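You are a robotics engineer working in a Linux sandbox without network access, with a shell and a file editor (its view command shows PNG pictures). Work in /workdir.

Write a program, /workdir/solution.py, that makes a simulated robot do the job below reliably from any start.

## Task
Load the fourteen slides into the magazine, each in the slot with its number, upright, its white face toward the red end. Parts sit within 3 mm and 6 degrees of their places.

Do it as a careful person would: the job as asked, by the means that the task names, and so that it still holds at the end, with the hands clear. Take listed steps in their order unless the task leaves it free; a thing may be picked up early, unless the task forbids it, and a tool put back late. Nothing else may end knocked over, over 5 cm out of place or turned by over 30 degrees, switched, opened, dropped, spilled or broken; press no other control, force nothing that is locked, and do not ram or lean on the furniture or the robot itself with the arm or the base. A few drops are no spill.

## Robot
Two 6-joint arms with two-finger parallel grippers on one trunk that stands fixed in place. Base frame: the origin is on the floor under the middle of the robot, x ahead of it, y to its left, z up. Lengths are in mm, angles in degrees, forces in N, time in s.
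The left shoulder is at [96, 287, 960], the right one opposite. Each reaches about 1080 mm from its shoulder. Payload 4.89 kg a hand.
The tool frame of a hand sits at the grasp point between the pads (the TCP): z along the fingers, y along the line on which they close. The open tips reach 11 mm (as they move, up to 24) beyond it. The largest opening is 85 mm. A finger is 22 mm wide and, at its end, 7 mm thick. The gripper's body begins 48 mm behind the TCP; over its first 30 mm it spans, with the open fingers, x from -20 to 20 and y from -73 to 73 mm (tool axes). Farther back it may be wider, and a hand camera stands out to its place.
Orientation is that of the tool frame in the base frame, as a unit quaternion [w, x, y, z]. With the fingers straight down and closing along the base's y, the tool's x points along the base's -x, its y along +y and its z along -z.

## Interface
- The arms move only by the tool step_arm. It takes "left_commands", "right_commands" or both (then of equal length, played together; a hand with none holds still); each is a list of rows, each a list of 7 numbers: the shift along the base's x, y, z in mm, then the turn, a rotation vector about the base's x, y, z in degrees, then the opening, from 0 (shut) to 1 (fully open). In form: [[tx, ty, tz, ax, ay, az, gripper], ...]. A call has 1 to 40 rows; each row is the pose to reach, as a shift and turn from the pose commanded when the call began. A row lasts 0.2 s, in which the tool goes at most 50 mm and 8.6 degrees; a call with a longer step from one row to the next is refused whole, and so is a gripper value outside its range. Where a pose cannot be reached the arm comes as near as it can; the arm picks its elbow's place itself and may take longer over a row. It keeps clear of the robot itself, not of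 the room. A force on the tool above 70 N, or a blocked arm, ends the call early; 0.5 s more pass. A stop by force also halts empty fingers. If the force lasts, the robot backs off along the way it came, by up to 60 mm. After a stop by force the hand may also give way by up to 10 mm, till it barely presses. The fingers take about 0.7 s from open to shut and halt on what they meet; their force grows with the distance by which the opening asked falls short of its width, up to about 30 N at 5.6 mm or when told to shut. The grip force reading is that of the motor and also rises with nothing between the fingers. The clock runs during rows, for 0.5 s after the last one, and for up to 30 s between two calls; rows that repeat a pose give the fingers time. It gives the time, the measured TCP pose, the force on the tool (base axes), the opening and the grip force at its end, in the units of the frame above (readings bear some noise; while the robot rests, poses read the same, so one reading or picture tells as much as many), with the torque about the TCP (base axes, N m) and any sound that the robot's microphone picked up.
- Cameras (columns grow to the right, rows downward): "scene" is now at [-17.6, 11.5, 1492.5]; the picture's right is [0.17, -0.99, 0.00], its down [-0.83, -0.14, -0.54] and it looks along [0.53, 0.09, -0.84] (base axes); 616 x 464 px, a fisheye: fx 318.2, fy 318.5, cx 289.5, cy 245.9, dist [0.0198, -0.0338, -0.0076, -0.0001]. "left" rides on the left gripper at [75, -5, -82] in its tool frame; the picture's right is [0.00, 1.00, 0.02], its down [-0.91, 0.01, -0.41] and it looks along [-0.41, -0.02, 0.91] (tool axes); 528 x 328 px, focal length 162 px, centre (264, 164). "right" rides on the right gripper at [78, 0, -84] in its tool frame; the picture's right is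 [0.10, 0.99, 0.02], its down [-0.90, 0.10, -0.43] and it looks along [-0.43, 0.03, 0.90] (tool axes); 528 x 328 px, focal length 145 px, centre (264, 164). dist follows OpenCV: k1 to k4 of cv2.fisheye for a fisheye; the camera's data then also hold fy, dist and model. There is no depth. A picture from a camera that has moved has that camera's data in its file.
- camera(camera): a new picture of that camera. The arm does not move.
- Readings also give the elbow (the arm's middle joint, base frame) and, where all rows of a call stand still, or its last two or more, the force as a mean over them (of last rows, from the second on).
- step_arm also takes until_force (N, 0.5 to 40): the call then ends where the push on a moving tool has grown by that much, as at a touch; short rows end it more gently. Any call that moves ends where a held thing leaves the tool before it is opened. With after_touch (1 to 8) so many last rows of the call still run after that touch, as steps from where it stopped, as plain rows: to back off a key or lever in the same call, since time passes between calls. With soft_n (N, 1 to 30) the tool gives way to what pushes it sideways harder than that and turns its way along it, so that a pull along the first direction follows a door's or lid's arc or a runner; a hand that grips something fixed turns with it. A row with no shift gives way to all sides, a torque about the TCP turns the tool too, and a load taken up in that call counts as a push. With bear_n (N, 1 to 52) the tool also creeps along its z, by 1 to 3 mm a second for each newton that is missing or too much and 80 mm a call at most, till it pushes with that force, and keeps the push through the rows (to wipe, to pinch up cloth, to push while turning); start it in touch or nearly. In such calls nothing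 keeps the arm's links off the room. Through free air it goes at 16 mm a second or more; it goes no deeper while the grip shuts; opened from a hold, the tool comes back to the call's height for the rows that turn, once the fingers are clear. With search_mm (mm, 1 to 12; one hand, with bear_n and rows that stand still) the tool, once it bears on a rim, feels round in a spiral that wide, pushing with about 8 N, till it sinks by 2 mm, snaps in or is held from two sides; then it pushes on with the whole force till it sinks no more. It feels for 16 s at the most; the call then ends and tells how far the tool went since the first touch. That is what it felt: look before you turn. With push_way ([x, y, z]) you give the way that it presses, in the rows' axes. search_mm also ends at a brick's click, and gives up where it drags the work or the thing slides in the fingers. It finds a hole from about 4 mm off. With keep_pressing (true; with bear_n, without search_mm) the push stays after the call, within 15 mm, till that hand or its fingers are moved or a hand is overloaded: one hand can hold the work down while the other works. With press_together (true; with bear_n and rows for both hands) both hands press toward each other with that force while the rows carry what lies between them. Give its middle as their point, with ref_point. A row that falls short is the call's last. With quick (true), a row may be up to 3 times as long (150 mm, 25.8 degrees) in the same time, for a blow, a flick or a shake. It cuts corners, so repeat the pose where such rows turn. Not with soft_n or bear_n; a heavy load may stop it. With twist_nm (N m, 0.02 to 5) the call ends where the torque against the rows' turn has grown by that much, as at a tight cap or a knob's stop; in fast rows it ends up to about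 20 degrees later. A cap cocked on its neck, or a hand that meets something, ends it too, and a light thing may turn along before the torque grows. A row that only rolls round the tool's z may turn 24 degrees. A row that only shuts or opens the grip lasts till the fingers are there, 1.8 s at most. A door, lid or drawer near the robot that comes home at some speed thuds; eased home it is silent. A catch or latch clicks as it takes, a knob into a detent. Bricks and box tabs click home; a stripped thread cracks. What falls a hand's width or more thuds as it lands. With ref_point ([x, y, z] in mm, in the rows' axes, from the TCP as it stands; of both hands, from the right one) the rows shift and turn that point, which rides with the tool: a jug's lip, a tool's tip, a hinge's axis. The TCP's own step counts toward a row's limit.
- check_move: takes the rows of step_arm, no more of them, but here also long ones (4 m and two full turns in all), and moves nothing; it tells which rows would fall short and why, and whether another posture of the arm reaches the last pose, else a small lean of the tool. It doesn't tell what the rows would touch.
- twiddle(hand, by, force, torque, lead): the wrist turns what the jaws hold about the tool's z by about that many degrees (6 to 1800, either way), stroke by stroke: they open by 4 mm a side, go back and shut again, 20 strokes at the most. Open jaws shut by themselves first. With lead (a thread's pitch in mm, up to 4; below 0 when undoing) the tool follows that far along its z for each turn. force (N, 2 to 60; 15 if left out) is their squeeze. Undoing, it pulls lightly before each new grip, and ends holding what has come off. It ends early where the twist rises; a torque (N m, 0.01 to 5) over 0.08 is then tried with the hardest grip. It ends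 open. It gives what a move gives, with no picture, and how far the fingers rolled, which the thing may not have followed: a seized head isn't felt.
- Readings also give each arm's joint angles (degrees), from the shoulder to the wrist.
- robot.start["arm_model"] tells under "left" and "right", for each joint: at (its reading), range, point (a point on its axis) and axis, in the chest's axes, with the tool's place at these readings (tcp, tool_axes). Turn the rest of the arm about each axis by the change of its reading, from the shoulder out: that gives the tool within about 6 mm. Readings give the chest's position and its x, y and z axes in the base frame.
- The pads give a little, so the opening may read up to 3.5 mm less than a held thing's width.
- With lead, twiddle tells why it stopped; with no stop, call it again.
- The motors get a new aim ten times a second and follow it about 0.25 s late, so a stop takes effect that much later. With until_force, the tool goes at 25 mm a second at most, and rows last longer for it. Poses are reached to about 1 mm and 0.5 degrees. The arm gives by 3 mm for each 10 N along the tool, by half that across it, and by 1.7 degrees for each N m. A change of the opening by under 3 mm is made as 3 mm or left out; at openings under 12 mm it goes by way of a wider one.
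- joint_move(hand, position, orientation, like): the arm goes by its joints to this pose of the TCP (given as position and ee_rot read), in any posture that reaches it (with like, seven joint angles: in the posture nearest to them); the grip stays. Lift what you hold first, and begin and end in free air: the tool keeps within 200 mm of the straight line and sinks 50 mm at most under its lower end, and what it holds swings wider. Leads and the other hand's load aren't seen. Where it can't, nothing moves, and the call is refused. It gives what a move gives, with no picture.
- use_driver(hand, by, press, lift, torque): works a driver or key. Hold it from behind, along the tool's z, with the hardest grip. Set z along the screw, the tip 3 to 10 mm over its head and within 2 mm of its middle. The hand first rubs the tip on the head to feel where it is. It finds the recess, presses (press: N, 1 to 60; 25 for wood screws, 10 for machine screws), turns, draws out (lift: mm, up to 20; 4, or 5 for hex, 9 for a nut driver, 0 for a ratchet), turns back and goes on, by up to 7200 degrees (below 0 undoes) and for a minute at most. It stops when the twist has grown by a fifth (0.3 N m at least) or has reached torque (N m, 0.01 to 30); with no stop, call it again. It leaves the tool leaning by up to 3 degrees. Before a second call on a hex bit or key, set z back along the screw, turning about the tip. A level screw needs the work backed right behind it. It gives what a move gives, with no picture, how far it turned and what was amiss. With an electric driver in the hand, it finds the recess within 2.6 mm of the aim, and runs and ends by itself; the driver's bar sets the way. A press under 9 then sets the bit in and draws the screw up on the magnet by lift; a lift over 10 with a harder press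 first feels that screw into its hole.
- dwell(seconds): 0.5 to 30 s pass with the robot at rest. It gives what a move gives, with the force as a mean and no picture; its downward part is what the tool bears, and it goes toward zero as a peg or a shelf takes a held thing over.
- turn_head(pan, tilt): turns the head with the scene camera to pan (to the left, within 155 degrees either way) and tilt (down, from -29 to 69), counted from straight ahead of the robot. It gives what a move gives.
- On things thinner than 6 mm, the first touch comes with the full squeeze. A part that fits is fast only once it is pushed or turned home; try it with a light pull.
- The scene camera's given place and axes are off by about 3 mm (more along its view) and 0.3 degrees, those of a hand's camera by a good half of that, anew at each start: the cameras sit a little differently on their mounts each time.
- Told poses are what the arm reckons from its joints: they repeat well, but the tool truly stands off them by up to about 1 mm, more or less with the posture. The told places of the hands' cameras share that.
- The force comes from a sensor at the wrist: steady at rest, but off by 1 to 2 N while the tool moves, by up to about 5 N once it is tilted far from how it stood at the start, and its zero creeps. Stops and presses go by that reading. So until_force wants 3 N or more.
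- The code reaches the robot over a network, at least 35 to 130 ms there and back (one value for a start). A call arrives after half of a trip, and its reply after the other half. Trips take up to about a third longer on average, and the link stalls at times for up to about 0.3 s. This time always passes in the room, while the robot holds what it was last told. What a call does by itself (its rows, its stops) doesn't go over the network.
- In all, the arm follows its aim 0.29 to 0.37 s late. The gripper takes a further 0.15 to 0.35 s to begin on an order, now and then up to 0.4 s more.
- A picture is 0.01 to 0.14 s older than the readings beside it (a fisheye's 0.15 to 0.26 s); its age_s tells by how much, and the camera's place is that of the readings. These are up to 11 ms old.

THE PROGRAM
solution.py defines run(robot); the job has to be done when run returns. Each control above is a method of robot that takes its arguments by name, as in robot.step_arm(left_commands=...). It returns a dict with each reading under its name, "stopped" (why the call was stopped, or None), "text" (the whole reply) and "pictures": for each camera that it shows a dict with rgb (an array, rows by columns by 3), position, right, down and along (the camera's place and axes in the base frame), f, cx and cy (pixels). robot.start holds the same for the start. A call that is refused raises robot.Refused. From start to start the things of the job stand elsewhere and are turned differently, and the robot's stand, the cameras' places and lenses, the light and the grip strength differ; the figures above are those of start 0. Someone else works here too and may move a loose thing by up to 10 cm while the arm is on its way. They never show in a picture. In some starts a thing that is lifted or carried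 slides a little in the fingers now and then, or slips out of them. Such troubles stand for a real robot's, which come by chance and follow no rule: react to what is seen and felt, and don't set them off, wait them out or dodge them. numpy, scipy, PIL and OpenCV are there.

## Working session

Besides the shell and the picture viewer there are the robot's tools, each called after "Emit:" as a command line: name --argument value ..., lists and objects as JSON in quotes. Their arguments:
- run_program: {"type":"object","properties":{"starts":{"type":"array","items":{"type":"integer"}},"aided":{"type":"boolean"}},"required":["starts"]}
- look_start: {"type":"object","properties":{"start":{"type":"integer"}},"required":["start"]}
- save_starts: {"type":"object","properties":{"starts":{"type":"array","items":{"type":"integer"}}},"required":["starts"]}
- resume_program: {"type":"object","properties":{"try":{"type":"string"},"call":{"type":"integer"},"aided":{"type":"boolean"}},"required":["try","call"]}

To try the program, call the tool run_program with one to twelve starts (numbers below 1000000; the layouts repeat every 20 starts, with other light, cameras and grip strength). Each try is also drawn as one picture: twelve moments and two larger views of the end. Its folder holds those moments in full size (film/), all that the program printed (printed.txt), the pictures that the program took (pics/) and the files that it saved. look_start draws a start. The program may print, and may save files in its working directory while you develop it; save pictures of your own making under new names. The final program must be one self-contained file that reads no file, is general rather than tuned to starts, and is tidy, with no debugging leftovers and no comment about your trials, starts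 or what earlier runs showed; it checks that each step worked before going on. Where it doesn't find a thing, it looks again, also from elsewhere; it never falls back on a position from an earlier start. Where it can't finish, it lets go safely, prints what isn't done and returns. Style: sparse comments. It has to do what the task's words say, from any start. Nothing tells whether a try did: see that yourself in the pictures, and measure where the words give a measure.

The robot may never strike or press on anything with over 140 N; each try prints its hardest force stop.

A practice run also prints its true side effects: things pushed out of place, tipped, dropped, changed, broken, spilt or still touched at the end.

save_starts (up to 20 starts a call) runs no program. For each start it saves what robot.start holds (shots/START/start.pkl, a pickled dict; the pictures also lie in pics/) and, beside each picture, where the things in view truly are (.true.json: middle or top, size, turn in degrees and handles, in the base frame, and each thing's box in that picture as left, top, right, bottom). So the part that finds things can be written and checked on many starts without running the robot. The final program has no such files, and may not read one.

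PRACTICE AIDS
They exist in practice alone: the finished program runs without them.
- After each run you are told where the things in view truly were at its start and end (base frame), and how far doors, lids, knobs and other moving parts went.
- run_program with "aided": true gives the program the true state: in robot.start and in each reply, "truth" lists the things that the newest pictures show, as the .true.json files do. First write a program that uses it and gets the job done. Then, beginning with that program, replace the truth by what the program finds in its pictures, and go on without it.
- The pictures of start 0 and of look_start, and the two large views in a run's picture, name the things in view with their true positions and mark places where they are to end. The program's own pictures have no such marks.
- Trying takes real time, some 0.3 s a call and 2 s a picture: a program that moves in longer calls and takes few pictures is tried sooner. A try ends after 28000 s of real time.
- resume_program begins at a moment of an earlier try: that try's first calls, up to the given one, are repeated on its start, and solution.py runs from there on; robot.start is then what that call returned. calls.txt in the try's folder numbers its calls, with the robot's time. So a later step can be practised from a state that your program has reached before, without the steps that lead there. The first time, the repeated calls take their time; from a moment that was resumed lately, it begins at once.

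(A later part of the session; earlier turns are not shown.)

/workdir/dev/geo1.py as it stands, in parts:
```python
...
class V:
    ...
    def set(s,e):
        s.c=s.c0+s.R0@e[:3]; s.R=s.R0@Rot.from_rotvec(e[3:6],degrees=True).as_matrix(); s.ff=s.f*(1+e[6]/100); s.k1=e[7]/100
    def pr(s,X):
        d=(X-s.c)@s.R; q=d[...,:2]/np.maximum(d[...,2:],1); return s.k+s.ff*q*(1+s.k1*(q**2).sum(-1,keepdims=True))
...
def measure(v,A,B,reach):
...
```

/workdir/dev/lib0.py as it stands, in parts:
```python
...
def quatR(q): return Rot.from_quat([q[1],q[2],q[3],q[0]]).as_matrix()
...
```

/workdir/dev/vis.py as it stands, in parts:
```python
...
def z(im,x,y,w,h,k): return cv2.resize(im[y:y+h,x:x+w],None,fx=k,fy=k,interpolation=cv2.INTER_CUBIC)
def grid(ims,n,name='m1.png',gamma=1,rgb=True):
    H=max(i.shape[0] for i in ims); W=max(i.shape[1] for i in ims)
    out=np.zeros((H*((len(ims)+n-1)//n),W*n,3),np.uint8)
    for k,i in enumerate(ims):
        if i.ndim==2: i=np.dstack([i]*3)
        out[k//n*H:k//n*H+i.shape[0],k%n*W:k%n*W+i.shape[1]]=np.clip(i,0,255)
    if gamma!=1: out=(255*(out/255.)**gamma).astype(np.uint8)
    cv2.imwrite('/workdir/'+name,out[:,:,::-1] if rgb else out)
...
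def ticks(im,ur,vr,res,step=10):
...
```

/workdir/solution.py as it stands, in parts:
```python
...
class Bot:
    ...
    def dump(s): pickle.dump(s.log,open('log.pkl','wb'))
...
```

```bash
cd /workdir; grep -v -e fine -e '^show' runs/007_start21/notes.txt | cut -c1-400;  grep fine runs/007_start21/notes.txt | head -13; grep ^show runs/007_start21/notes.txt | sed -n '1p;3p;8p'; for s in 22 24 27; do echo == $s; grep -v -e fine -e '^show' -e ' w 50.. 50.. .* 3[5-7].5\], 0' runs/007_start$s/notes.txt | cut -c1-330; done
```

```text
0 w 50.0 50.0 33.0 [([-0.3, 0.0, 35.5], 0)]
1 w 50.0 50.0 38.2 [([1.0, 0.3, 36.5], 0)]
2 w 50.0 50.0 37.3 [([-0.6, -0.2, 36.5], 0)]
3 w 50.0 50.0 37.7 [([0.8, 0.0, 36.5], 0)]
4 w 50.0 50.0 37.7 [([-0.1, 0.7, 41.5], 0)]
5 w 50.0 50.0 38.2 [([-0.7, 0.5, 36.5], 0)]
6 w 50.0 50.0 37.7 [([-0.3, 0.5, 36.5], 0)]
7 w 50.0 50.0 37.9 [([0.1, 0.5, 36.5], 0)]
8 w 50.0 50.0 37.8 [([-0.5, 0.2, 36.5], 0)]
9 w 50.0 50.0 37.5 [([-0.2, 0.2, 36.5], 0)]
10 w 50.0 50.0 37.7 [([0.2, 0.2, 36.5], 0)]
   ! show0 409.2 {'stopped': 'stopped in row 6 (right hand): the held thing left the tool; the commanded pose is now the measured one', 'heard': 'thud', 'stopped in row 6 (right hand)': 'the held thing left the tool; the commanded pose is now the measured one'}
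11 w 50.0 42.8 38.1 []
12 w 50.0 50.0 37.0 [([-0.0, -0.0, 36.5], 0)]
13 w 50.0 50.0 37.2 [([0.1, 0.9, 36.5], 0)]
push None -121.8061532354322 [-1.0, -1.9, -0.7]
  fine [0, 0, 0] [ 0.2 -0.4  0.5] [-0.1, -0.0, 960.0] [0.8, -0.5, 0.7]
  fine [0, 0, 0] [ 0.2 -0.3  0.4] [-0.1, -0.0, 960.0] [0.9, -0.5, 0.7]
  fine [0, 0.3, 0] [ 0.2 -0.6  0.5] [-0.1, -0.0, 960.0] [0.9, -0.4, 0.6]
  fine [0, 0.6, 0] [0.3 0.4 0.3] [-0.1, -0.0, 960.0] [1.2, -0.8, 0.9]
  fine [0, 0.9, 0] [0.3 0.  0.2] [-0.1, -0.0, 960.0] [1.2, -0.4, 1.1]
  fine [0, 0.6, 0] [0.3 0.3 0.2] [-0.1, -0.0, 960.0] [1.2, -0.6, 0.9]
  fine [0, 0, 0] [ 0.2 -0.3  0.5] [-0.1, -0.0, 960.0] [0.4, 0.2, 0.5]
  fine [0.3, 0, 0] [ 0.  -0.3  0.5] [-0.1, -0.0, 960.0] [0.5, -0.2, 0.6]
  fine [0.6, 0, 0] [ 0.6 -0.2  0.2] [-0.1, -0.0, 960.0] [0.3, 0.4, 0.0]
  fine [0, 0, 0] [ 0.1 -0.1  0.3] [-0.1, -0.0, 960.0] [0.2, 0.0, 0.0]
  fine [0, 0, -3] [ 0.3 -0.3  0.2] [-0.1, -0.0, 960.0] [0.4, -0.7, -0.2]
  fine [0, 0, -6] [ 0.2 -0.2  0. ] [-0.1, -0.0, 960.0] [0.7, -0.4, 0.2]
  fine [0, 0, 0] [ 0.4 -0.1  0.5] [-0.1, -0.0, 960.0] [1.1, 0.2, -0.4]
show [-0.  -0.1  0.2] [33.2, 41.1, 0.0, 136.6, 237.6, 88.6, 159.3] [28.2, 12.6, 0.0, 105.9, 118.4, 89.9, 62.8]
show [ 0.2 -0.2 -0.1] [33.1, 41.1, 0.0, 136.6, 237.6, 88.6, 159.2] [28.3, 12.7, 0.0, 106.0, 118.7, 90.0, -116.9]
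show [-37.8  -1.1  -1.7] [18.9, 18.8, 0.0, 149.9, 205.7, 74.0, 123.6] [36.3, 21.0, 0.0, 94.7, 115.8, 89.8, -115.3]
== 22
   ! show0 261.7 {'stopped': 'stopped in row 12 (left hand): the held thing left the tool; the commanded pose is now the measured one', 'heard': 'thud', 'stopped in row 12 (left hand)': 'the held thing left the tool; the commanded pose is now the measured one'}
6 w 50.0 42.0 23.3 []
   ! down 290.8 {'stopped': 'stopped in row 3 (right hand): the force on the tool passed its limit at 87 N (the readings are from after the stop); the commanded pose is now the measured one', 'stops so far': '1, the hardest at 87 N', 'stopped in row 3 (right hand)': 'the force on the tool passed its limit at 87 N (the readings a
   ! grip 296.7 {'stops so far': '1, the hardest at 87 N'}
   ! lift 302.9 {'stops so far': '1, the hardest at 87 N'}
   ! lift2 304.2 {'stops so far': '1, the hardest at 87 N'}
   ! show0 308.2 {'stops so far': '1, the hardest at 87 N'}
   ! show1 309.3 {'stops so far': '1, the hardest at 87 N'}
   ! show2 310.2 {'stops so far': '1, the hardest at 87 N'}
   ! v2 311.8 {'stops so far': '1, the hardest at 87 N'}
   ! carry 313.8 {'stops so far': '1, the hardest at 87 N'}
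   ! lower 315.1 {'stops so far': '1, the hardest at 87 N'}
7 w 50.0 43.2 6.6 []
   ! open 330.2 {'stops so far': '1, the hardest at 87 N'}
   ! to 333.6 {'stops so far': '1, the hardest at 87 N'}
   ! hover 335.0 {'stops so far': '1, the hardest at 87 N'}
   ! down 337.1 {'stops so far': '1, the hardest at 87 N'}
   ! grip 338.6 {'stops so far': '1, the hardest at 87 N'}
   ! lift 339.9 {'stops so far': '1, the hardest at 87 N'}
   ! lift2 341.3 {'stops so far': '1, the hardest at 87 N'}
   ! show0 342.8 {'stops so far': '1, the hardest at 87 N'}
   ! show1 343.9 {'stops so far': '1, the hardest at 87 N'}
   ! show2 345.6 {'stops so far': '1, the hardest at 87 N'}
   ! v2 347.2 {'stops so far': '1, the hardest at 87 N'}
   ! carry 349.1 {'stops so far': '1, the hardest at 87 N'}
   ! lower 350.4 {'stops so far': '1, the hardest at 87 N'}
8 w 44.0 43.2 0.0 []
   ! open 353.7 {'stops so far': '1, the hardest at 87 N'}
   ! to 356.8 {'stops so far': '1, the hardest at 87 N'}
   ! hover 358.1 {'stops so far': '1, the hardest at 87 N'}
   ! down 359.4 {'stops so far': '1, the hardest at 87 N'}
   ! grip 360.9 {'stops so far': '1, the hardest at 87 N'}
   ! lift 362.3 {'stops so far': '1, the hardest at 87 N'}
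   ! lift2 363.6 {'stops so far': '1, the hardest at 87 N'}
   ! show0 365.5 {'stops so far': '1, the hardest at 87 N'}
   ! show1 366.9 {'stops so far': '1, the hardest at 87 N'}
   ! show2 368.6 {'stops so far': '1, the hardest at 87 N'}
   ! v2 370.2 {'stops so far': '1, the hardest at 87 N'}
   ! carry 372.1 {'stops so far': '1, the hardest at 87 N'}
   ! lower 373.4 {'stops so far': '1, the hardest at 87 N'}
9 w 43.2 43.2 0.1 []
   ! open 376.6 {'stops so far': '1, the hardest at 87 N'}
   ! to 379.8 {'stops so far': '1, the hardest at 87 N'}
   ! hover 381.1 {'stops so far': '1, the hardest at 87 N'}
   ! down 382.5 {'stops so far': '1, the hardest at 87 N'}
   ! grip 384.0 {'stops so far': '1, the hardest at 87 N'}
   ! lift 385.3 {'stops so far': '1, the hardest at 87 N'}
   ! lift2 386.6 {'stops so far': '1, the hardest at 87 N'}
   ! turn 390.0 {'stops so far': '1, the hardest at 87 N'}
   ! show0 393.2 {'stops so far': '1, the hardest at 87 N'}
   ! show1 394.3 {'stops so far': '1, the hardest at 87 N'}
   ! show2 396.0 {'stops so far': '1, the hardest at 87 N'}
   ! v2 397.6 {'stops so far': '1, the hardest at 87 N'}
   ! turn 400.7 {'stops so far': '1, the hardest at 87 N'}
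   ! carry 403.1 {'stops so far': '1, the hardest at 87 N'}
   ! lower 404.4 {'stops so far': '1, the hardest at 87 N'}
10 w 42.8 42.8 0.2 []
   ! open 407.5 {'stops so far': '1, the hardest at 87 N'}
   ! to 410.6 {'stops so far': '1, the hardest at 87 N'}
   ! hover 411.9 {'stops so far': '1, the hardest at 87 N'}
   ! down 413.2 {'stops so far': '1, the hardest at 87 N'}
   ! grip 414.7 {'stops so far': '1, the hardest at 87 N'}
   ! lift 416.1 {'stops so far': '1, the hardest at 87 N'}
   ! lift2 417.4 {'stops so far': '1, the hardest at 87 N'}
   ! turn 420.8 {'stops so far': '1, the hardest at 87 N'}
   ! show0 423.9 {'stops so far': '1, the hardest at 87 N'}
   ! show1 425.0 {'stops so far': '1, the hardest at 87 N'}
   ! show2 426.8 {'stops so far': '1, the hardest at 87 N'}
   ! v2 428.4 {'stops so far': '1, the hardest at 87 N'}
   ! turn 431.5 {'stops so far': '1, the hardest at 87 N'}
   ! carry 433.8 {'stops so far': '1, the hardest at 87 N'}
   ! lower 435.1 {'stops so far': '1, the hardest at 87 N'}
11 w 42.8 42.8 0.1 []
   ! open 438.3 {'stops so far': '1, the hardest at 87 N'}
   ! to 441.3 {'stops so far': '1, the hardest at 87 N'}
   ! hover 442.4 {'stops so far': '1, the hardest at 87 N'}
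   ! down 443.8 {'stops so far': '1, the hardest at 87 N'}
   ! grip 445.3 {'stops so far': '1, the hardest at 87 N'}
   ! lift 446.6 {'stops so far': '1, the hardest at 87 N'}
   ! lift2 447.9 {'stops so far': '1, the hardest at 87 N'}
   ! turn 451.3 {'stops so far': '1, the hardest at 87 N'}
   ! show0 454.4 {'stops so far': '1, the hardest at 87 N'}
   ! show1 455.6 {'stops so far': '1, the hardest at 87 N'}
   ! show2 457.3 {'stops so far': '1, the hardest at 87 N'}
   ! v2 458.9 {'stops so far': '1, the hardest at 87 N'}
   ! turn 462.0 {'stops so far': '1, the hardest at 87 N'}
   ! carry 464.4 {'stops so far': '1, the hardest at 87 N'}
   ! lower 465.8 {'stops so far': '1, the hardest at 87 N'}
12 w 42.8 42.8 0.1 []
   ! open 468.9 {'stops so far': '1, the hardest at 87 N'}
   ! to 472.2 {'stops so far': '1, the hardest at 87 N'}
   ! hover 473.4 {'stops so far': '1, the hardest at 87 N'}
   ! down 474.7 {'stops so far': '1, the hardest at 87 N'}
   ! grip 476.2 {'stops so far': '1, the hardest at 87 N'}
   ! lift 477.5 {'stops so far': '1, the hardest at 87 N'}
   ! lift2 478.9 {'stops so far': '1, the hardest at 87 N'}
   ! turn 482.2 {'stops so far': '1, the hardest at 87 N'}
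   ! show0 485.4 {'stops so far': '1, the hardest at 87 N'}
   ! show1 486.5 {'stops so far': '1, the hardest at 87 N'}
   ! show2 488.2 {'stops so far': '1, the hardest at 87 N'}
   ! v2 489.8 {'stops so far': '1, the hardest at 87 N'}
   ! turn 492.9 {'stops so far': '1, the hardest at 87 N'}
   ! carry 495.3 {'stops so far': '1, the hardest at 87 N'}
   ! lower 496.6 {'stops so far': '1, the hardest at 87 N'}
13 w 42.8 42.8 0.1 []
   ! open 499.7 {'stops so far': '1, the hardest at 87 N'}
push None -125.53907051880643 [0.8, -1.6, -0.5]
== 24
push None -123.63319788443407 [0.4, -0.7, 0.2]
== 27
8 w 50.1 50.1 18.6 [([-0.1, 0.8, 37.5], 1)]
push None -159.8753516356459 [-1.1, 0.0, 0.9]
```

View /workdir/runs/007_start22/film.png

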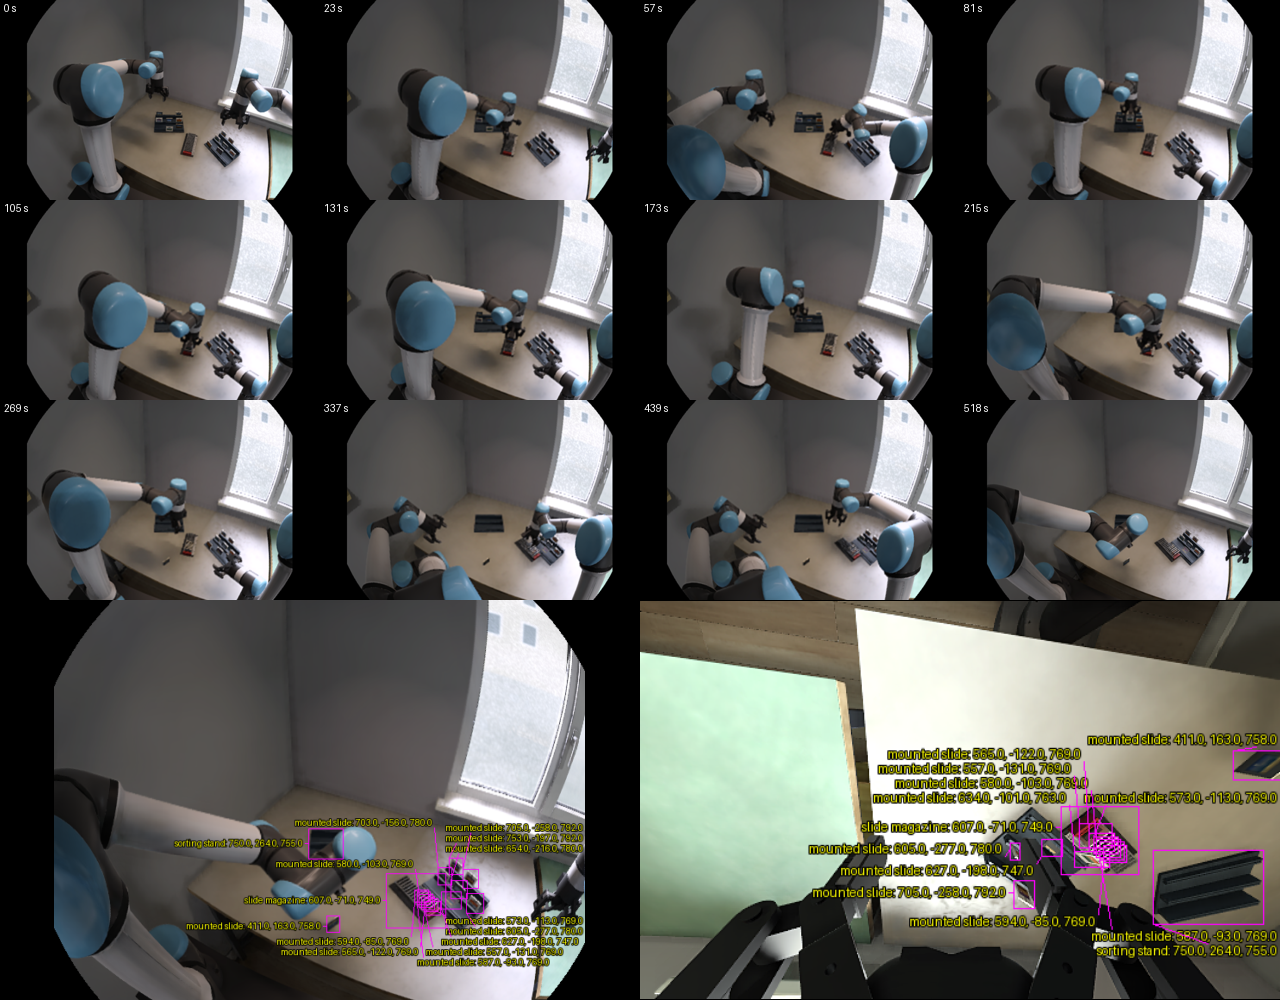

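```bash
cd /workdir && python3 -c "
import sys; sys.path.insert(0,'dev')
from vis import *
ims=[]
for s,n in ((24,14),(27,4)):
    L=pickle.load(open(f'runs/007_start{s}/log.pkl','rb'))
    C=[p for p in L if p['tag']=='show'][:n]
    ims+=[z(p['rgb'],150,0,260,200,1) for p in C]
grid(ims,6,gamma=.8)
"
```

```text
(no output)
```

View /workdir/m1.png

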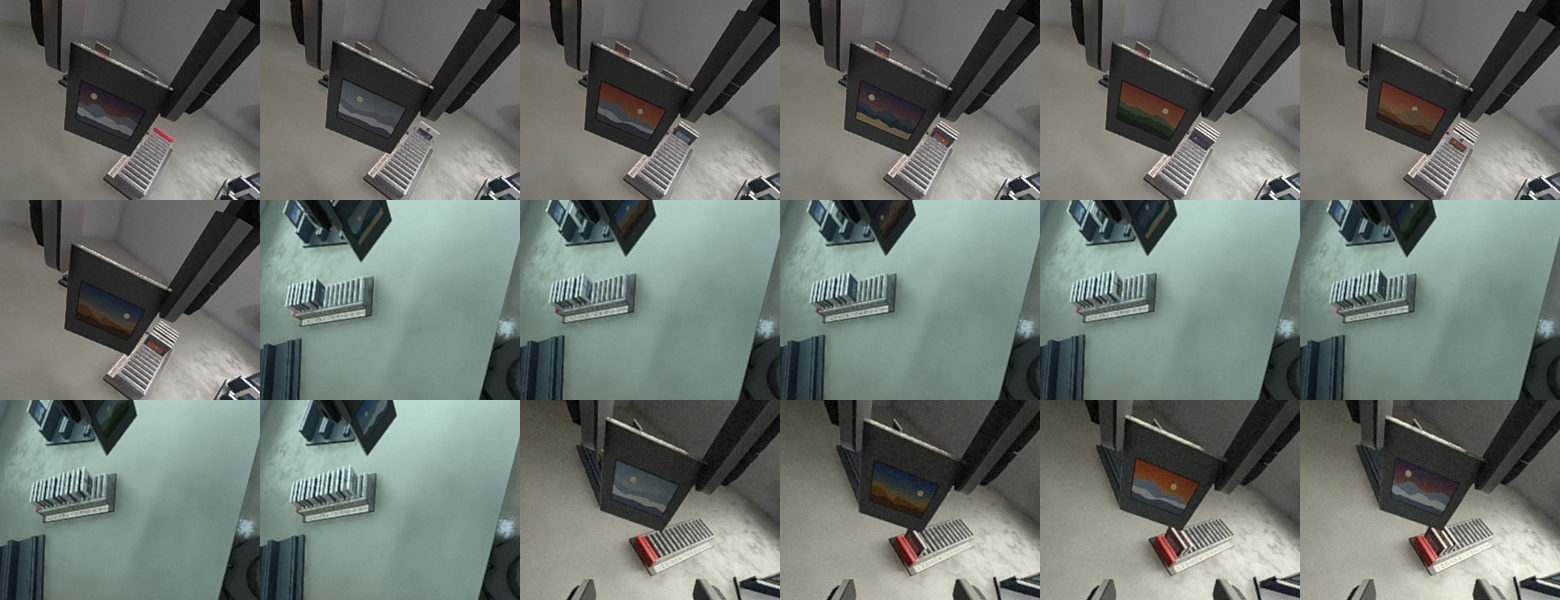

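```bash
cd /workdir && cat > dev/t3.py <<'EOF'
from geo1 import *
np.set_printoptions(suppress=True,linewidth=150)
L=pickle.load(open(f'runs/007_start24/log.pkl','rb'))
C=[p for p in L if p['tag']=='show'][:7]
ims=[]
def orth(v,o,u,w,ur,vr,res,st=5):
    U,W=np.meshgrid(np.arange(ur[0],ur[1],res),np.arange(vr[0],vr[1],res))
    q=v.pr(o+U[...,None]*u+W[...,None]*w).astype(np.float32)
    return ticks(cv2.remap(v.p['rgb'],q[...,0],q[...,1],cv2.INTER_CUBIC),ur,vr,res,st)
def mod(w):
    E=[]
    def e(a,b,k):
        a,b=np.array(a,float),np.array(b,float)
        for i in range(k): E.append((a+(b-a)*i/k,a+(b-a)*(i+1)/k))
    t=w[3]
    for s in(-1,1):
        e([t,s*25,-10],[t,s*25,23],5); e([t,-23,s*25],[t,23,s*25],7); e([t,s*w[0],w[1]+2],[t,s*w[0],w[2]-2],4)
    e([-t,-23,-25],[-t,23,-25],7)
    for k in(1,2): e([t,-15,w[k]],[t,15,w[k]],5)
    return np.array(E)
for p in C:
    v=V(p); R0=quatR(p['read']['left_ee_rot']); o0=p['read']['left_position']+R0@[0,0,36.5]
    x=np.array([0,0,0,0,0,0,17.5,-8,15,1.6])
    def W(x): return mod(x[6:])@(R0@Rot.from_rotvec(x[3:6],degrees=True).as_matrix()).T+o0+R0@x[:3]
    for reach in(5,4,3,2,2):
        E=W(x); q,n,ok=measure(v,E[:,0],E[:,1],reach)
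        x=least_squares(lambda x:np.r_[((v.pr(W(x).mean(1))-q)*n).sum(1)[ok],x[3:6]*.5,(x[9]-1.6)*(reach>2)*10],x,loss='soft_l1',f_scale=.3).x
    print(x.round(2))
    R=R0@Rot.from_rotvec(x[3:6],degrees=True).as_matrix(); o=o0+R0@x[:3]
    if len(ims)<2: ims.append(orth(v,o+R[:,0]*1.6,R[:,1],R[:,2],(-30,30),(-30,30),1/8))
p=pickle.load(open(f'runs/003_start2/log.pkl','rb'))[-6:]
for i in(0,3):
    v=V(p[i]); v.set(np.array([-1.23,.97,-1.21,.06,.04,.05,0,0])); R=quatR(p[i]['read']['right_ee_rot']); o=np.array(p[i]['read']['right_position'])
    for xx in(11,19): ims.append(orth(v,o+R[:,0]*xx,R[:,1],R[:,2],(-16,80),(-66,30),1/5,10))
grid(ims,3,gamma=.55)
EOF
python3 dev/t3.py
```

```text
[-5.41  1.22 -5.13  0.07 -2.07  0.05 17.76 -7.25 12.32  2.01]
[-0.36 -1.38 -3.85 -0.03  0.12 -0.13 17.8  -3.75 11.78  1.8 ]
[ 2.75 -1.43 -3.69  0.08  0.48 -0.18 17.77 -2.72 11.79  0.  ]
[ 2.89 -1.21 -3.7  -0.11  0.21 -0.3  17.78 -4.24 11.89  0.  ]
[-2.78  1.06 -3.51  0.06 -0.28  0.17 17.88 -7.46 12.78  0.01]
[ -0.12  -1.07  -3.31  -0.12   0.12  -0.01 -48.14  -5.89  -5.9    1.84]
[    1.72    -0.94    -3.19    -0.11     0.16    -0.02 -7614.86    -5.54   -98.2      0.  ]
```

View /workdir/m1.png

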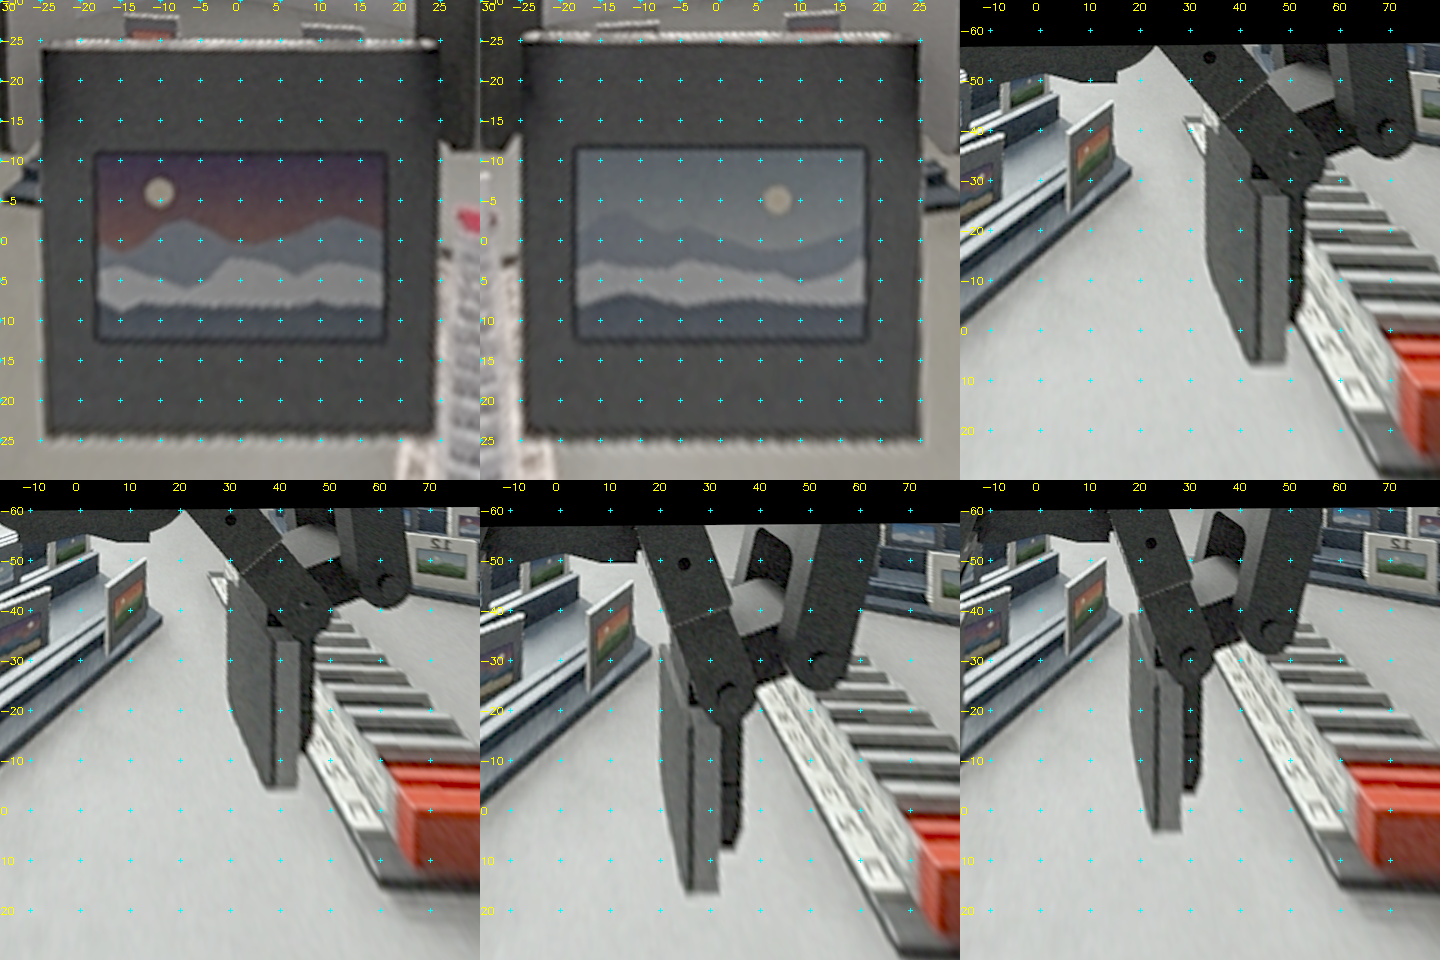

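```bash
mkdir -p /workdir/src && cd /workdir && cat > src/a_geom.py <<'EOF'
"""Load fourteen numbered slides into their slots of the magazine.

Poses are 4x4 matrices in the base frame (mm, degrees). A box is the matrix that maps the cube [-1, 1]^3 onto it.
Slide frame: x out of the white face, y along its width, z from the top edge to the bottom edge.
Magazine and stand frames: on the table under the middle, z up, x away from the red end or up the steps.
"""
from dataclasses import dataclass
from functools import cached_property
from itertools import product

import cv2
import numpy as np
from scipy.spatial.transform import Rotation

NUMBERS = range(1, 15)
SIDE, THICK = 50.0, 3.0
WINDOW = (18.1, 12.1)
SLOT_PITCH, SLOT_FLOOR, WALL_TOP = 12.0, 11.0, 29.0
GRIP_DEPTH = 10.0
FULL_OPENING, SQUEEZE = 85.0, 42.0
DOWN = np.diag([-1.0, 1.0, -1.0, 1.0])


class Trouble(Exception):
    """A step did not work out."""


class Slipped(Trouble):
    """The slide is no longer in the fingers."""


# ---------------------------------------------------------------- geometry

def shift(x=0.0, y=0.0, z=0.0):
    T = np.eye(4)
    T[:3, 3] = x, y, z
    return T


def turn(axes, degrees):
    T = np.eye(4)
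    T[:3, :3] = Rotation.from_euler(axes, degrees, degrees=True).as_matrix()
    return T


def nudge(step):
    """Poses from shifts and rotation vectors, shape (..., 6)."""
    step = np.asarray(step, float)
    flat = step.reshape(-1, 6)
    T = np.tile(np.eye(4), (len(flat), 1, 1))
    T[:, :3, :3] = Rotation.from_rotvec(flat[:, 3:], degrees=True).as_matrix()
    T[:, :3, 3] = flat[:, :3]
    return T.reshape(step.shape[:-1] + (4, 4))


def difference(A, B):
    """Shift and rotation vector, in base axes, that lead from A to B."""
    spin = Rotation.from_matrix(B[:3, :3] @ A[:3, :3].T).as_rotvec(degrees=True)
    return np.r_[B[:3, 3] - A[:3, 3], spin]


def advance(T, step):
    return shift(*(T[:3, 3] + step[:3])) @ nudge([0, 0, 0, *step[3:]]) @ shift(*-T[:3, 3]) @ T


def apply(T, points):
    return np.asarray(points, float) @ T[:3, :3].T + T[:3, 3]


def inv(T):
    return np.linalg.inv(T)


def length(v):
    return np.linalg.norm(v, axis=-1)


def unit(v):
    return v / np.maximum(length(v), 1e-9)[..., None]


def bearing(v):
    return np.degrees(np.arctan2(v[1], v[0]))


def angle(u, v):
    return np.degrees(np.arccos(np.clip(unit(np.asarray(u, float)) @ unit(np.asarray(v, float)), -1, 1)))


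def boxes(*limits):
    return np.array([shift(*np.mean(box, 1)) @ np.diag([*np.ptp(box, axis=1) / 2, 1]) for box in limits])


def joined(groups):
    return np.concatenate([np.empty((0, 4, 4)), *groups])


def gap(first, second):
    """A lower bound of the distance between two sets of boxes; negative where they overlap."""
    a, b = np.broadcast_arrays(first[:, None, :3, :3].swapaxes(-1, -2), second[None, :, :3, :3].swapaxes(-1, -2))
    crossed = np.cross(unit(a)[..., :, None, :], unit(b)[..., None, :, :]).reshape(a.shape[:2] + (9, 3))
    axes = unit(np.concatenate([a, b, crossed + 1e-6], 2))
    apart = abs(axes @ (first[:, None, :3, 3:] - second[None, :, :3, 3:]))[..., 0]
    extent = abs(axes @ np.concatenate([a, b], 2).swapaxes(-1, -2)).sum(-1)
    return (apart - extent).max(-1).min()


def hidden(eye, points, solids):
    inverse = inv(solids)
    start = points @ inverse[:, :3, :3].swapaxes(1, 2) + inverse[:, None, :3, 3]
    ray = (inverse[:, :3, :3] @ eye + inverse[:, :3, 3])[:, None] - start + 1e-9
    near, far = np.sort([(-1 - start) / ray, (1 - start) / ray], axis=0)
    return (np.minimum(far.min(-1), 1) > np.maximum(near.max(-1), 0) + 1e-4).any(0)


def tip_reach(opening):
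    """How far the fingertips stand beyond the TCP; they swing on 57 mm links."""
    return np.sqrt(57.15 ** 2 - (opening / 2 - 4.9) ** 2) - 32.0


def gripper_boxes(opening):
    """Pads (2), finger backs (2), linkage, body, wrist and camera in the tool frame."""
    y, tip = opening / 2, tip_reach(opening)
    pads = [[(-11, 11), (s * y, s * (y + 7)), (tip - 40, tip)] for s in (-1, 1)]
    backs = [[(-8, 8), (s * (y + 7), s * (y + 12)), (tip - 40, tip - 8)] for s in (-1, 1)]
    return boxes(*pads, *backs,
                 [(-20, 20), (-y - 32, y + 32), (-85, tip - 40)],
                 [(-39, 39), (-45, 45), (-142, -78)],
                 [(-45, 45), (-45, 45), (-295, -142)],
                 [(39, 100), (-25, 25), (-118, -72)])


SLIDE_BOX = boxes([(-THICK / 2, THICK / 2), (-SIDE / 2, SIDE / 2), (-SIDE / 2, SIDE / 2)])
MAGAZINE_BOXES = boxes([(-96.5, 96.5), (-43.5, 43.5), (0, 7.8)],
                       [(-88, 88), (-28.8, 28.8), (0, 28.8)],
                       [(-85, 85), (-26, 26), (0, 32)],
                       [(-94.8, -88.4), (-28.7, 28.7), (0, 32.4)])
STAND_BOXES = boxes([(-85, 85), (-115, 115), (0, 9)],
                    *[[(x - 8, x + 8), (-111, 111), (0, top)] for x, top in ((-65, 20), (0, 32), (65, 44))])


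def slot_pose(magazine, number):
    return magazine @ shift((number - 7.5) * SLOT_PITCH, 0, SLOT_FLOOR + SIDE / 2) @ DOWN


EOF
cat > src/c_arm.py <<'EOF'
# ---------------------------------------------------------------- arms

class Arm:
    UPPER, FORE, OFFSET, WRIST, HAND = 425.0, 392.0, 134.0, 100.0, 242.0

    def __init__(self, name, start):
        self.name = name
        self.side = 1 if name == "left" else -1
        self.base = np.add(start["arm_model"][name]["point"][0], start["chest position"])
        self.mount_error = np.eye(4)
        self.held = None
        self.read(start)
        self.aim = self.pose
        self.opening = min(self.width, FULL_OPENING)
        self.told_mount = inv(self.pose) @ View(start["pictures"][name]).pose

    def read(self, reply):
        w, x, y, z = reply[self.name + "_ee_rot"]
        self.pose = shift(*reply[self.name + "_position"])
        self.pose[:3, :3] = Rotation.from_quat([x, y, z, w]).as_matrix()
        self.width = reply[self.name + "_width"]
        self.force = np.array(reply[self.name + "_ft_force"])

    def posture(self, tool):
        """Heading and the wrist's pitch, roll and spin; the elbow's bend; the forearm's end."""
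        wrist = apply(tool, [0, 0, -self.HAND])
        way = wrist - self.base
        heading = bearing(way) + self.side * np.degrees(np.arcsin(min(1, self.OFFSET / length(way[:2]))))
        local = turn("z", -heading) @ tool @ DOWN
        pitch, roll, spin = Rotation.from_matrix(local[:3, :3]).as_euler("YXZ", degrees=True)
        end = wrist + apply(turn("ZY", [heading, pitch]), [-self.WRIST, self.side * self.OFFSET, 0])
        cosine = (length(end - self.base) ** 2 - self.UPPER ** 2 - self.FORE ** 2) / (2 * self.UPPER * self.FORE)
        return np.array([heading, pitch, roll, spin]), np.degrees(np.arccos(np.clip(cosine, -1, 1))), end

    def reaches(self, tool, table, spare=0.0):
        (_, pitch, roll, spin), elbow, end = self.posture(tool)
        lowest = min(end[2], apply(tool, [0, 0, -self.HAND])[2])
        return (12 + 2 * spare < elbow < 145 - spare and -95 < pitch < 55 and abs(roll) < 70
                and abs(spin) < 174 - spare and lowest > table + 150)

    def glide(self, start, goal, speed):
        """Row poses along a straight line, turning the way that the wrist's range allows."""
        first, last = self.posture(start)[0], self.posture(goal)[0]
        count = max(1, int(np.ceil(length(goal[:3, 3] - start[:3, 3]) / speed)))
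        while True:
            poses = []
            for t in np.linspace(0, 1, count + 1):
                heading, *wrist = first + t * (last - first)
                place = start[:3, 3] + t * (goal[:3, 3] - start[:3, 3])
                poses.append(shift(*place) @ turn("z", heading) @ turn("YXZ", wrist) @ DOWN)
            widest = max(length(difference(a, b)[3:]) for a, b in zip(poses, poses[1:]))
            if widest <= 8.2:
                return poses[1:]
            count = int(np.ceil(count * widest / 8.1))

    def path(self, goals, speed):
        poses = [self.aim]
        for goal in goals:
            poses += self.glide(poses[-1], goal, speed)
        return poses[1:]

    def rows(self, poses):
        return [[*difference(self.aim, pose).tolist(), self.opening / FULL_OPENING] for pose in poses]


class Rig:
    """Moves the arms, takes pictures and checks each move's outcome."""

    def __init__(self, robot):
        self.robot = robot
        self.arms = [Arm(name, robot.start) for name in ("left", "right")]

    def other(self, arm):
        return self.arms[arm is self.arms[0]]

    def play(self, paths, **options):
        """Runs the row poses of one or both arms. Tells whether a touch ended them."""
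        count = max(map(len, paths.values()))
        paths = {arm: poses + poses[-1:] * (count - len(poses)) for arm, poses in paths.items()}
        for first in range(0, count, 40):
            part = {arm: poses[first:first + 40] for arm, poses in paths.items()}
            commands = {arm.name + "_commands": arm.rows(poses) for arm, poses in part.items()}
            try:
                reply = self.robot.step_arm(**commands, **options)
            except self.robot.Refused as refusal:
                raise Trouble(f"a move was refused: {refusal}")
            stopped, short = reply["stopped"] or "", False
            for arm in self.arms:
                arm.read(reply)
            for arm, poses in part.items():
                error = difference(poses[-1], arm.pose)
                short |= length(error) > 8
                arm.aim = arm.pose if stopped or length(error) > 8 else advance(poses[-1], error / 2)
            for arm in self.arms:
                if arm.held is not None and (arm.width < SIDE - 4.5 or arm in part and "left the tool" in stopped):
                    arm.held = None
                    raise Slipped(f"the slide slipped out of the {arm.name} hand")
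            if "as was asked" in stopped:
                return True
            if stopped or short:
                raise Trouble(stopped or "the arm fell short of its goal")
        return False

    def move(self, arm, *goals, speed=45.0):
        self.play({arm: arm.path([*goals, goals[-1]], speed)})

    def move_both(self, goals, speed=45.0):
        self.play({arm: arm.path([*poses, poses[-1]], speed) for arm, poses in goals.items()})

    def feel(self, arm, goal, speed=5.0, force=5.0):
        """Moves gently; tells whether something was touched on the way."""
        return self.play({arm: arm.path([goal], speed)}, until_force=force)

    def grip(self, arm, opening):
        arm.opening = opening
        self.move(arm, arm.aim)

    def look(self, arm):
        picture = self.robot.camera(camera=arm.name)["pictures"][arm.name]
        return View(picture, arm.mount_error, arm.pose @ gripper_boxes(arm.width)[:5])


EOF
cat > dev/rec.py <<'EOF'


import pickle as _pickle, traceback as _tb
class _Rec:
    def __init__(s, robot):
        s._r = robot; s.start = robot.start; s.Refused = robot.Refused; s.log = [('start', {}, robot.start)]; s.tag = ''
    def __getattr__(s, name):
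        f = getattr(s._r, name)
        def call(**kw):
            r = f(**kw); s.log.append((name, dict(kw, tag=s.tag), r)); return r
        return call
_run = run
def run(robot):
    rec = _Rec(robot)
    try:
        _run(rec)
    except Exception:
        print(_tb.format_exc())
    finally:
        _pickle.dump(rec.log, open('rec.pkl', 'wb'))
EOF
cat > dev/ex6.py <<'EOF'
class View:
    def __init__(s,p,e=np.eye(4),b=None):
        s.pose=shift(*p['position']); s.pose[:3,:3]=np.array([p['right'],p['down'],p['along']]).T
def run(robot):
    np.set_printoptions(suppress=True,precision=1)
    out=open('notes.txt','w')
    def P(*a): print(*a,file=out,flush=True)
    rig=Rig(robot); L,R=rig.arms
    def tl(p,yaw,pitch=0): return shift(*p)@turn('ZY',[yaw,-pitch])@DOWN
    park=lambda a:tl([400,a.side*420,1010],0)
    rig.move_both({a:[park(a)] for a in rig.arms})
    robot.turn_head(pan=5,tilt=46)
    robot.tag='scene'; T=robot.camera(camera='scene')['truth']
    mag=[t for t in T if t['name']=='slide magazine'][0]
    S=[t for t in T if t['name']=='mounted slide']
    c=np.array(mag['centre']); c[2]=mag['foot_top_z'][0]; my=mag['yaw']; Z=c[2]
    rng=np.random.default_rng(int(L.pose[0,3]*10+robot.start['left_position'][0]*10))
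    for a in rig.arms:
        hd=-20 if a is L else 30
        robot.tag='cal'
        for yw,pt,dz in ((0,0,150),(-120,0,120),(-60,30,120),(60,30,120),(120,0,120)):
            Rm=tl([0,0,0],hd+yw,pt)[:3,:3]; p=c-Rm@[55,0,0]*(pt==0)+Rm[:,2]*30*(pt>0); p[2]=c[2]+dz
            rig.move(a,tl(p+[0,0,15],hd+yw,pt),tl(p,hd+yw,pt)); rig.look(a)
        if a is L:
            for w in (85,60,50,0):
                a.opening=w; rig.move(a,tl(c+[-170,0,120],0),tl(c+[-170,0,32],0))
                t=rig.feel(a,tl(c+[-170,0,5],0),speed=2,force=4); P('touch',w,t,a.pose[2,3]-Z,tip_reach(w),a.force)
                rig.move(a,tl(c+[-170,0,120],0))
        rig.move(a,park(a))
    k=0
    M=c+[-150,0,170]
    for a in rig.arms:
        o=rig.other(a); sg=a.side
        mine=[t for t in S if (t['centre'][1]-c[1]-20)*sg>0]
        mid=[t for t in mine if abs(t['centre'][2]-c[2]-47)<3]
        sc=np.mean([t['centre'] for t in mid],0); sc[2]=c[2]
        for i,t in enumerate(sorted(mine,key=lambda t:t['centre'][2])):
            s=np.array(t['centre']); top=s[2]+25
            y=t['yaw']-90
            G=tl([s[0],s[1],top+11.5],y)
            if not a.reaches(G,Z,2): P('skip',t); continue
            a.opening=62
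            up=tl([s[0],s[1],Z+165],y)
            rig.move(a,up,shift(z=25)@G); rig.feel(a,G); rig.grip(a,SQUEEZE)
            if abs(a.width-50)>2: P('miss'); rig.grip(a,62); rig.move(a,up); continue
            a.held=shift(z=36.5)
            try:
                rig.move(a,shift(z=30)@G,speed=10); rig.move(a,up)
                Sl=tl(M,-sg*80,40); A=Sl@inv(a.held)
                B=tl(M,sg*100,40)@turn('z',180)@shift(-68,0,-8)
                if not o.reaches(B,Z,2): P('viewer?',o.posture(B))
                o.opening=85
                if k==0:
                    r=robot.check_move(**{x.name+'_commands':x.rows([q]) for x,q in((a,A),(o,B))}); P({k:v for k,v in r.items() if k not in('truth','pictures')})
                    r=robot.check_move(**{x.name+'_commands':x.rows([q]) for x,q in((a,A),(o,A))}); P({k:v for k,v in r.items() if k not in('truth','pictures')})
                rig.move_both({a:[shift(y=sg*60)@A],o:[shift(y=-sg*60,z=40)@B]}); rig.move_both({a:[A],o:[B]})
                robot.tag='show'; rig.look(o)
                rig.move_both({a:[shift(y=sg*60)@A],o:[shift(y=-sg*60,z=40)@B]})
                if i==1:
                    Sl=tl(M,-sg*90,45); A=Sl@inv(a.held)
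                    B=Sl@shift(z=0 if a is L else 8)@turn('y',-90)@turn('z',180)@shift(z=-21.5+1.2)
                    o.opening=62
                    rig.move_both({a:[A],o:[B@shift(z=-90),B@shift(z=-40)]}); robot.tag='take'; rig.look(o)
                    r=robot.check_move(**{o.name+'_commands':o.rows([B])}); P(r['text'])
                    P('feel',rig.feel(o,B),difference(B,o.pose)); rig.grip(o,SQUEEZE); P('both',o.width,a.width,o.force,a.force)
                    a.held=None; rig.grip(a,62); o.held=inv(B)@Sl; rig.move(a,A@shift(z=-45),speed=15); robot.tag='take2'; rig.look(a); robot.tag='flatheld'; rig.look(o)
                    P('feel',rig.feel(a,A),difference(A,a.pose)); rig.grip(a,SQUEEZE); P('both',o.width,a.width,o.force,a.force)
                    o.held=None; rig.grip(o,62); a.held=shift(z=36.5); rig.move(o,B@shift(z=-90),speed=15)
                    rig.move(a,shift(y=sg*60)@A)
                if i<3:
                    n=[2,3,4,8,9,12][3*(a is R)+i]; Tg=slot_pose(shift(*c)@turn('z',my),n)@inv(a.held)
                    if not a.reaches(Tg,Z,2): Tg=Tg@turn('z',180)
                    rig.move_both({o:[park(o)],a:[shift(z=90)@Tg]}); rig.move(a,shift(z=26)@Tg)
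                    for dy in(0,1,-1):
                        if not rig.feel(a,shift(z=11)@Tg@shift(y=dy)): break
                        rig.move(a,shift(z=22)@Tg@shift(y=(1,-1,0)[dy]))
                else:
                    p=[sc+[rng.uniform(-80,-10),rng.uniform(-90,90),165],c+[rng.uniform(-200,-100),sg*rng.uniform(50,120),165],c+apply(turn('z',my),[sg*rng.uniform(20,80),rng.uniform(-20,20),135]),sc+[rng.uniform(0,70),rng.uniform(-90,90),165]][i-3]
                    rig.move_both({o:[park(o)],a:[tl(p+[0,0,20],rng.uniform(-60,60))]}); rig.move(a,shift(z=-20)@a.aim@turn('y',rng.uniform(-6,6)))
                a.held=None; rig.grip(a,62); rig.move(a,shift(z=Z+170-a.aim[2,3])@a.aim)
            except Trouble as e:
                P('trouble',e); a.held=o.held=None
                rig.move_both({x:[x.aim@shift(z=-60),park(x)] for x in rig.arms})
            k+=1
        a.opening=85
        for cen in (sc,c+[-60,0,0]):
            for off,pt in (([-150,-70*sg,220],22),([-150,70*sg,220],22),([-30,0,250],0)):
                B=tl(cen+off,0,pt)@shift(-76,0,83)
                if a.reaches(B,Z): rig.move(a,B); robot.tag='survey'; rig.look(a)
        rig.move(a,park(a))
    robot.tag='scene'; robot.camera(camera='scene')
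EOF
cat src/a_geom.py src/c_arm.py dev/ex6.py dev/rec.py > solution.py; python3 -c "
import pickle,numpy as np
from solution import *
d=pickle.load(open('shots/0/start.pkl','rb'))
for n in('left','right'):
    a=Arm(n,d); print(a.posture(a.pose),d[n+'_joint angles']); print(a.told_mount.round(2))
"
```

```text
(array([ 15.30463164,   0.        ,   0.        , -15.30463164]), np.float64(100.92242608973089), array([ 466.17695468,  531.25273319, 1266.3       ])) [-15.3, 6.3, 0.0, 100.9, 107.2, 90.0, -15.3]
[[ 0.00e+00 -9.10e-01 -4.10e-01  7.40e+01]
 [ 1.00e+00  1.00e-02 -2.00e-02 -4.10e+00]
 [ 2.00e-02 -4.10e-01  9.10e-01 -8.29e+01]
 [ 0.00e+00  0.00e+00  0.00e+00  1.00e+00]]
(array([-31.52861956,   0.        ,   0.        ,  31.41402804]), np.float64(122.12730218496219), array([ 286.29022396, -558.7263552 , 1254.3       ])) [-31.5, -14.8, 0.0, 122.2, 107.3, 90.0, -31.4]
[[ 1.10e-01 -9.00e-01 -4.30e-01  7.85e+01]
 [ 9.90e-01  1.00e-01  3.00e-02  1.54e+00]
 [ 1.00e-02 -4.30e-01  9.00e-01 -8.40e+01]
 [ 0.00e+00  0.00e+00  0.00e+00  1.00e+00]]
```

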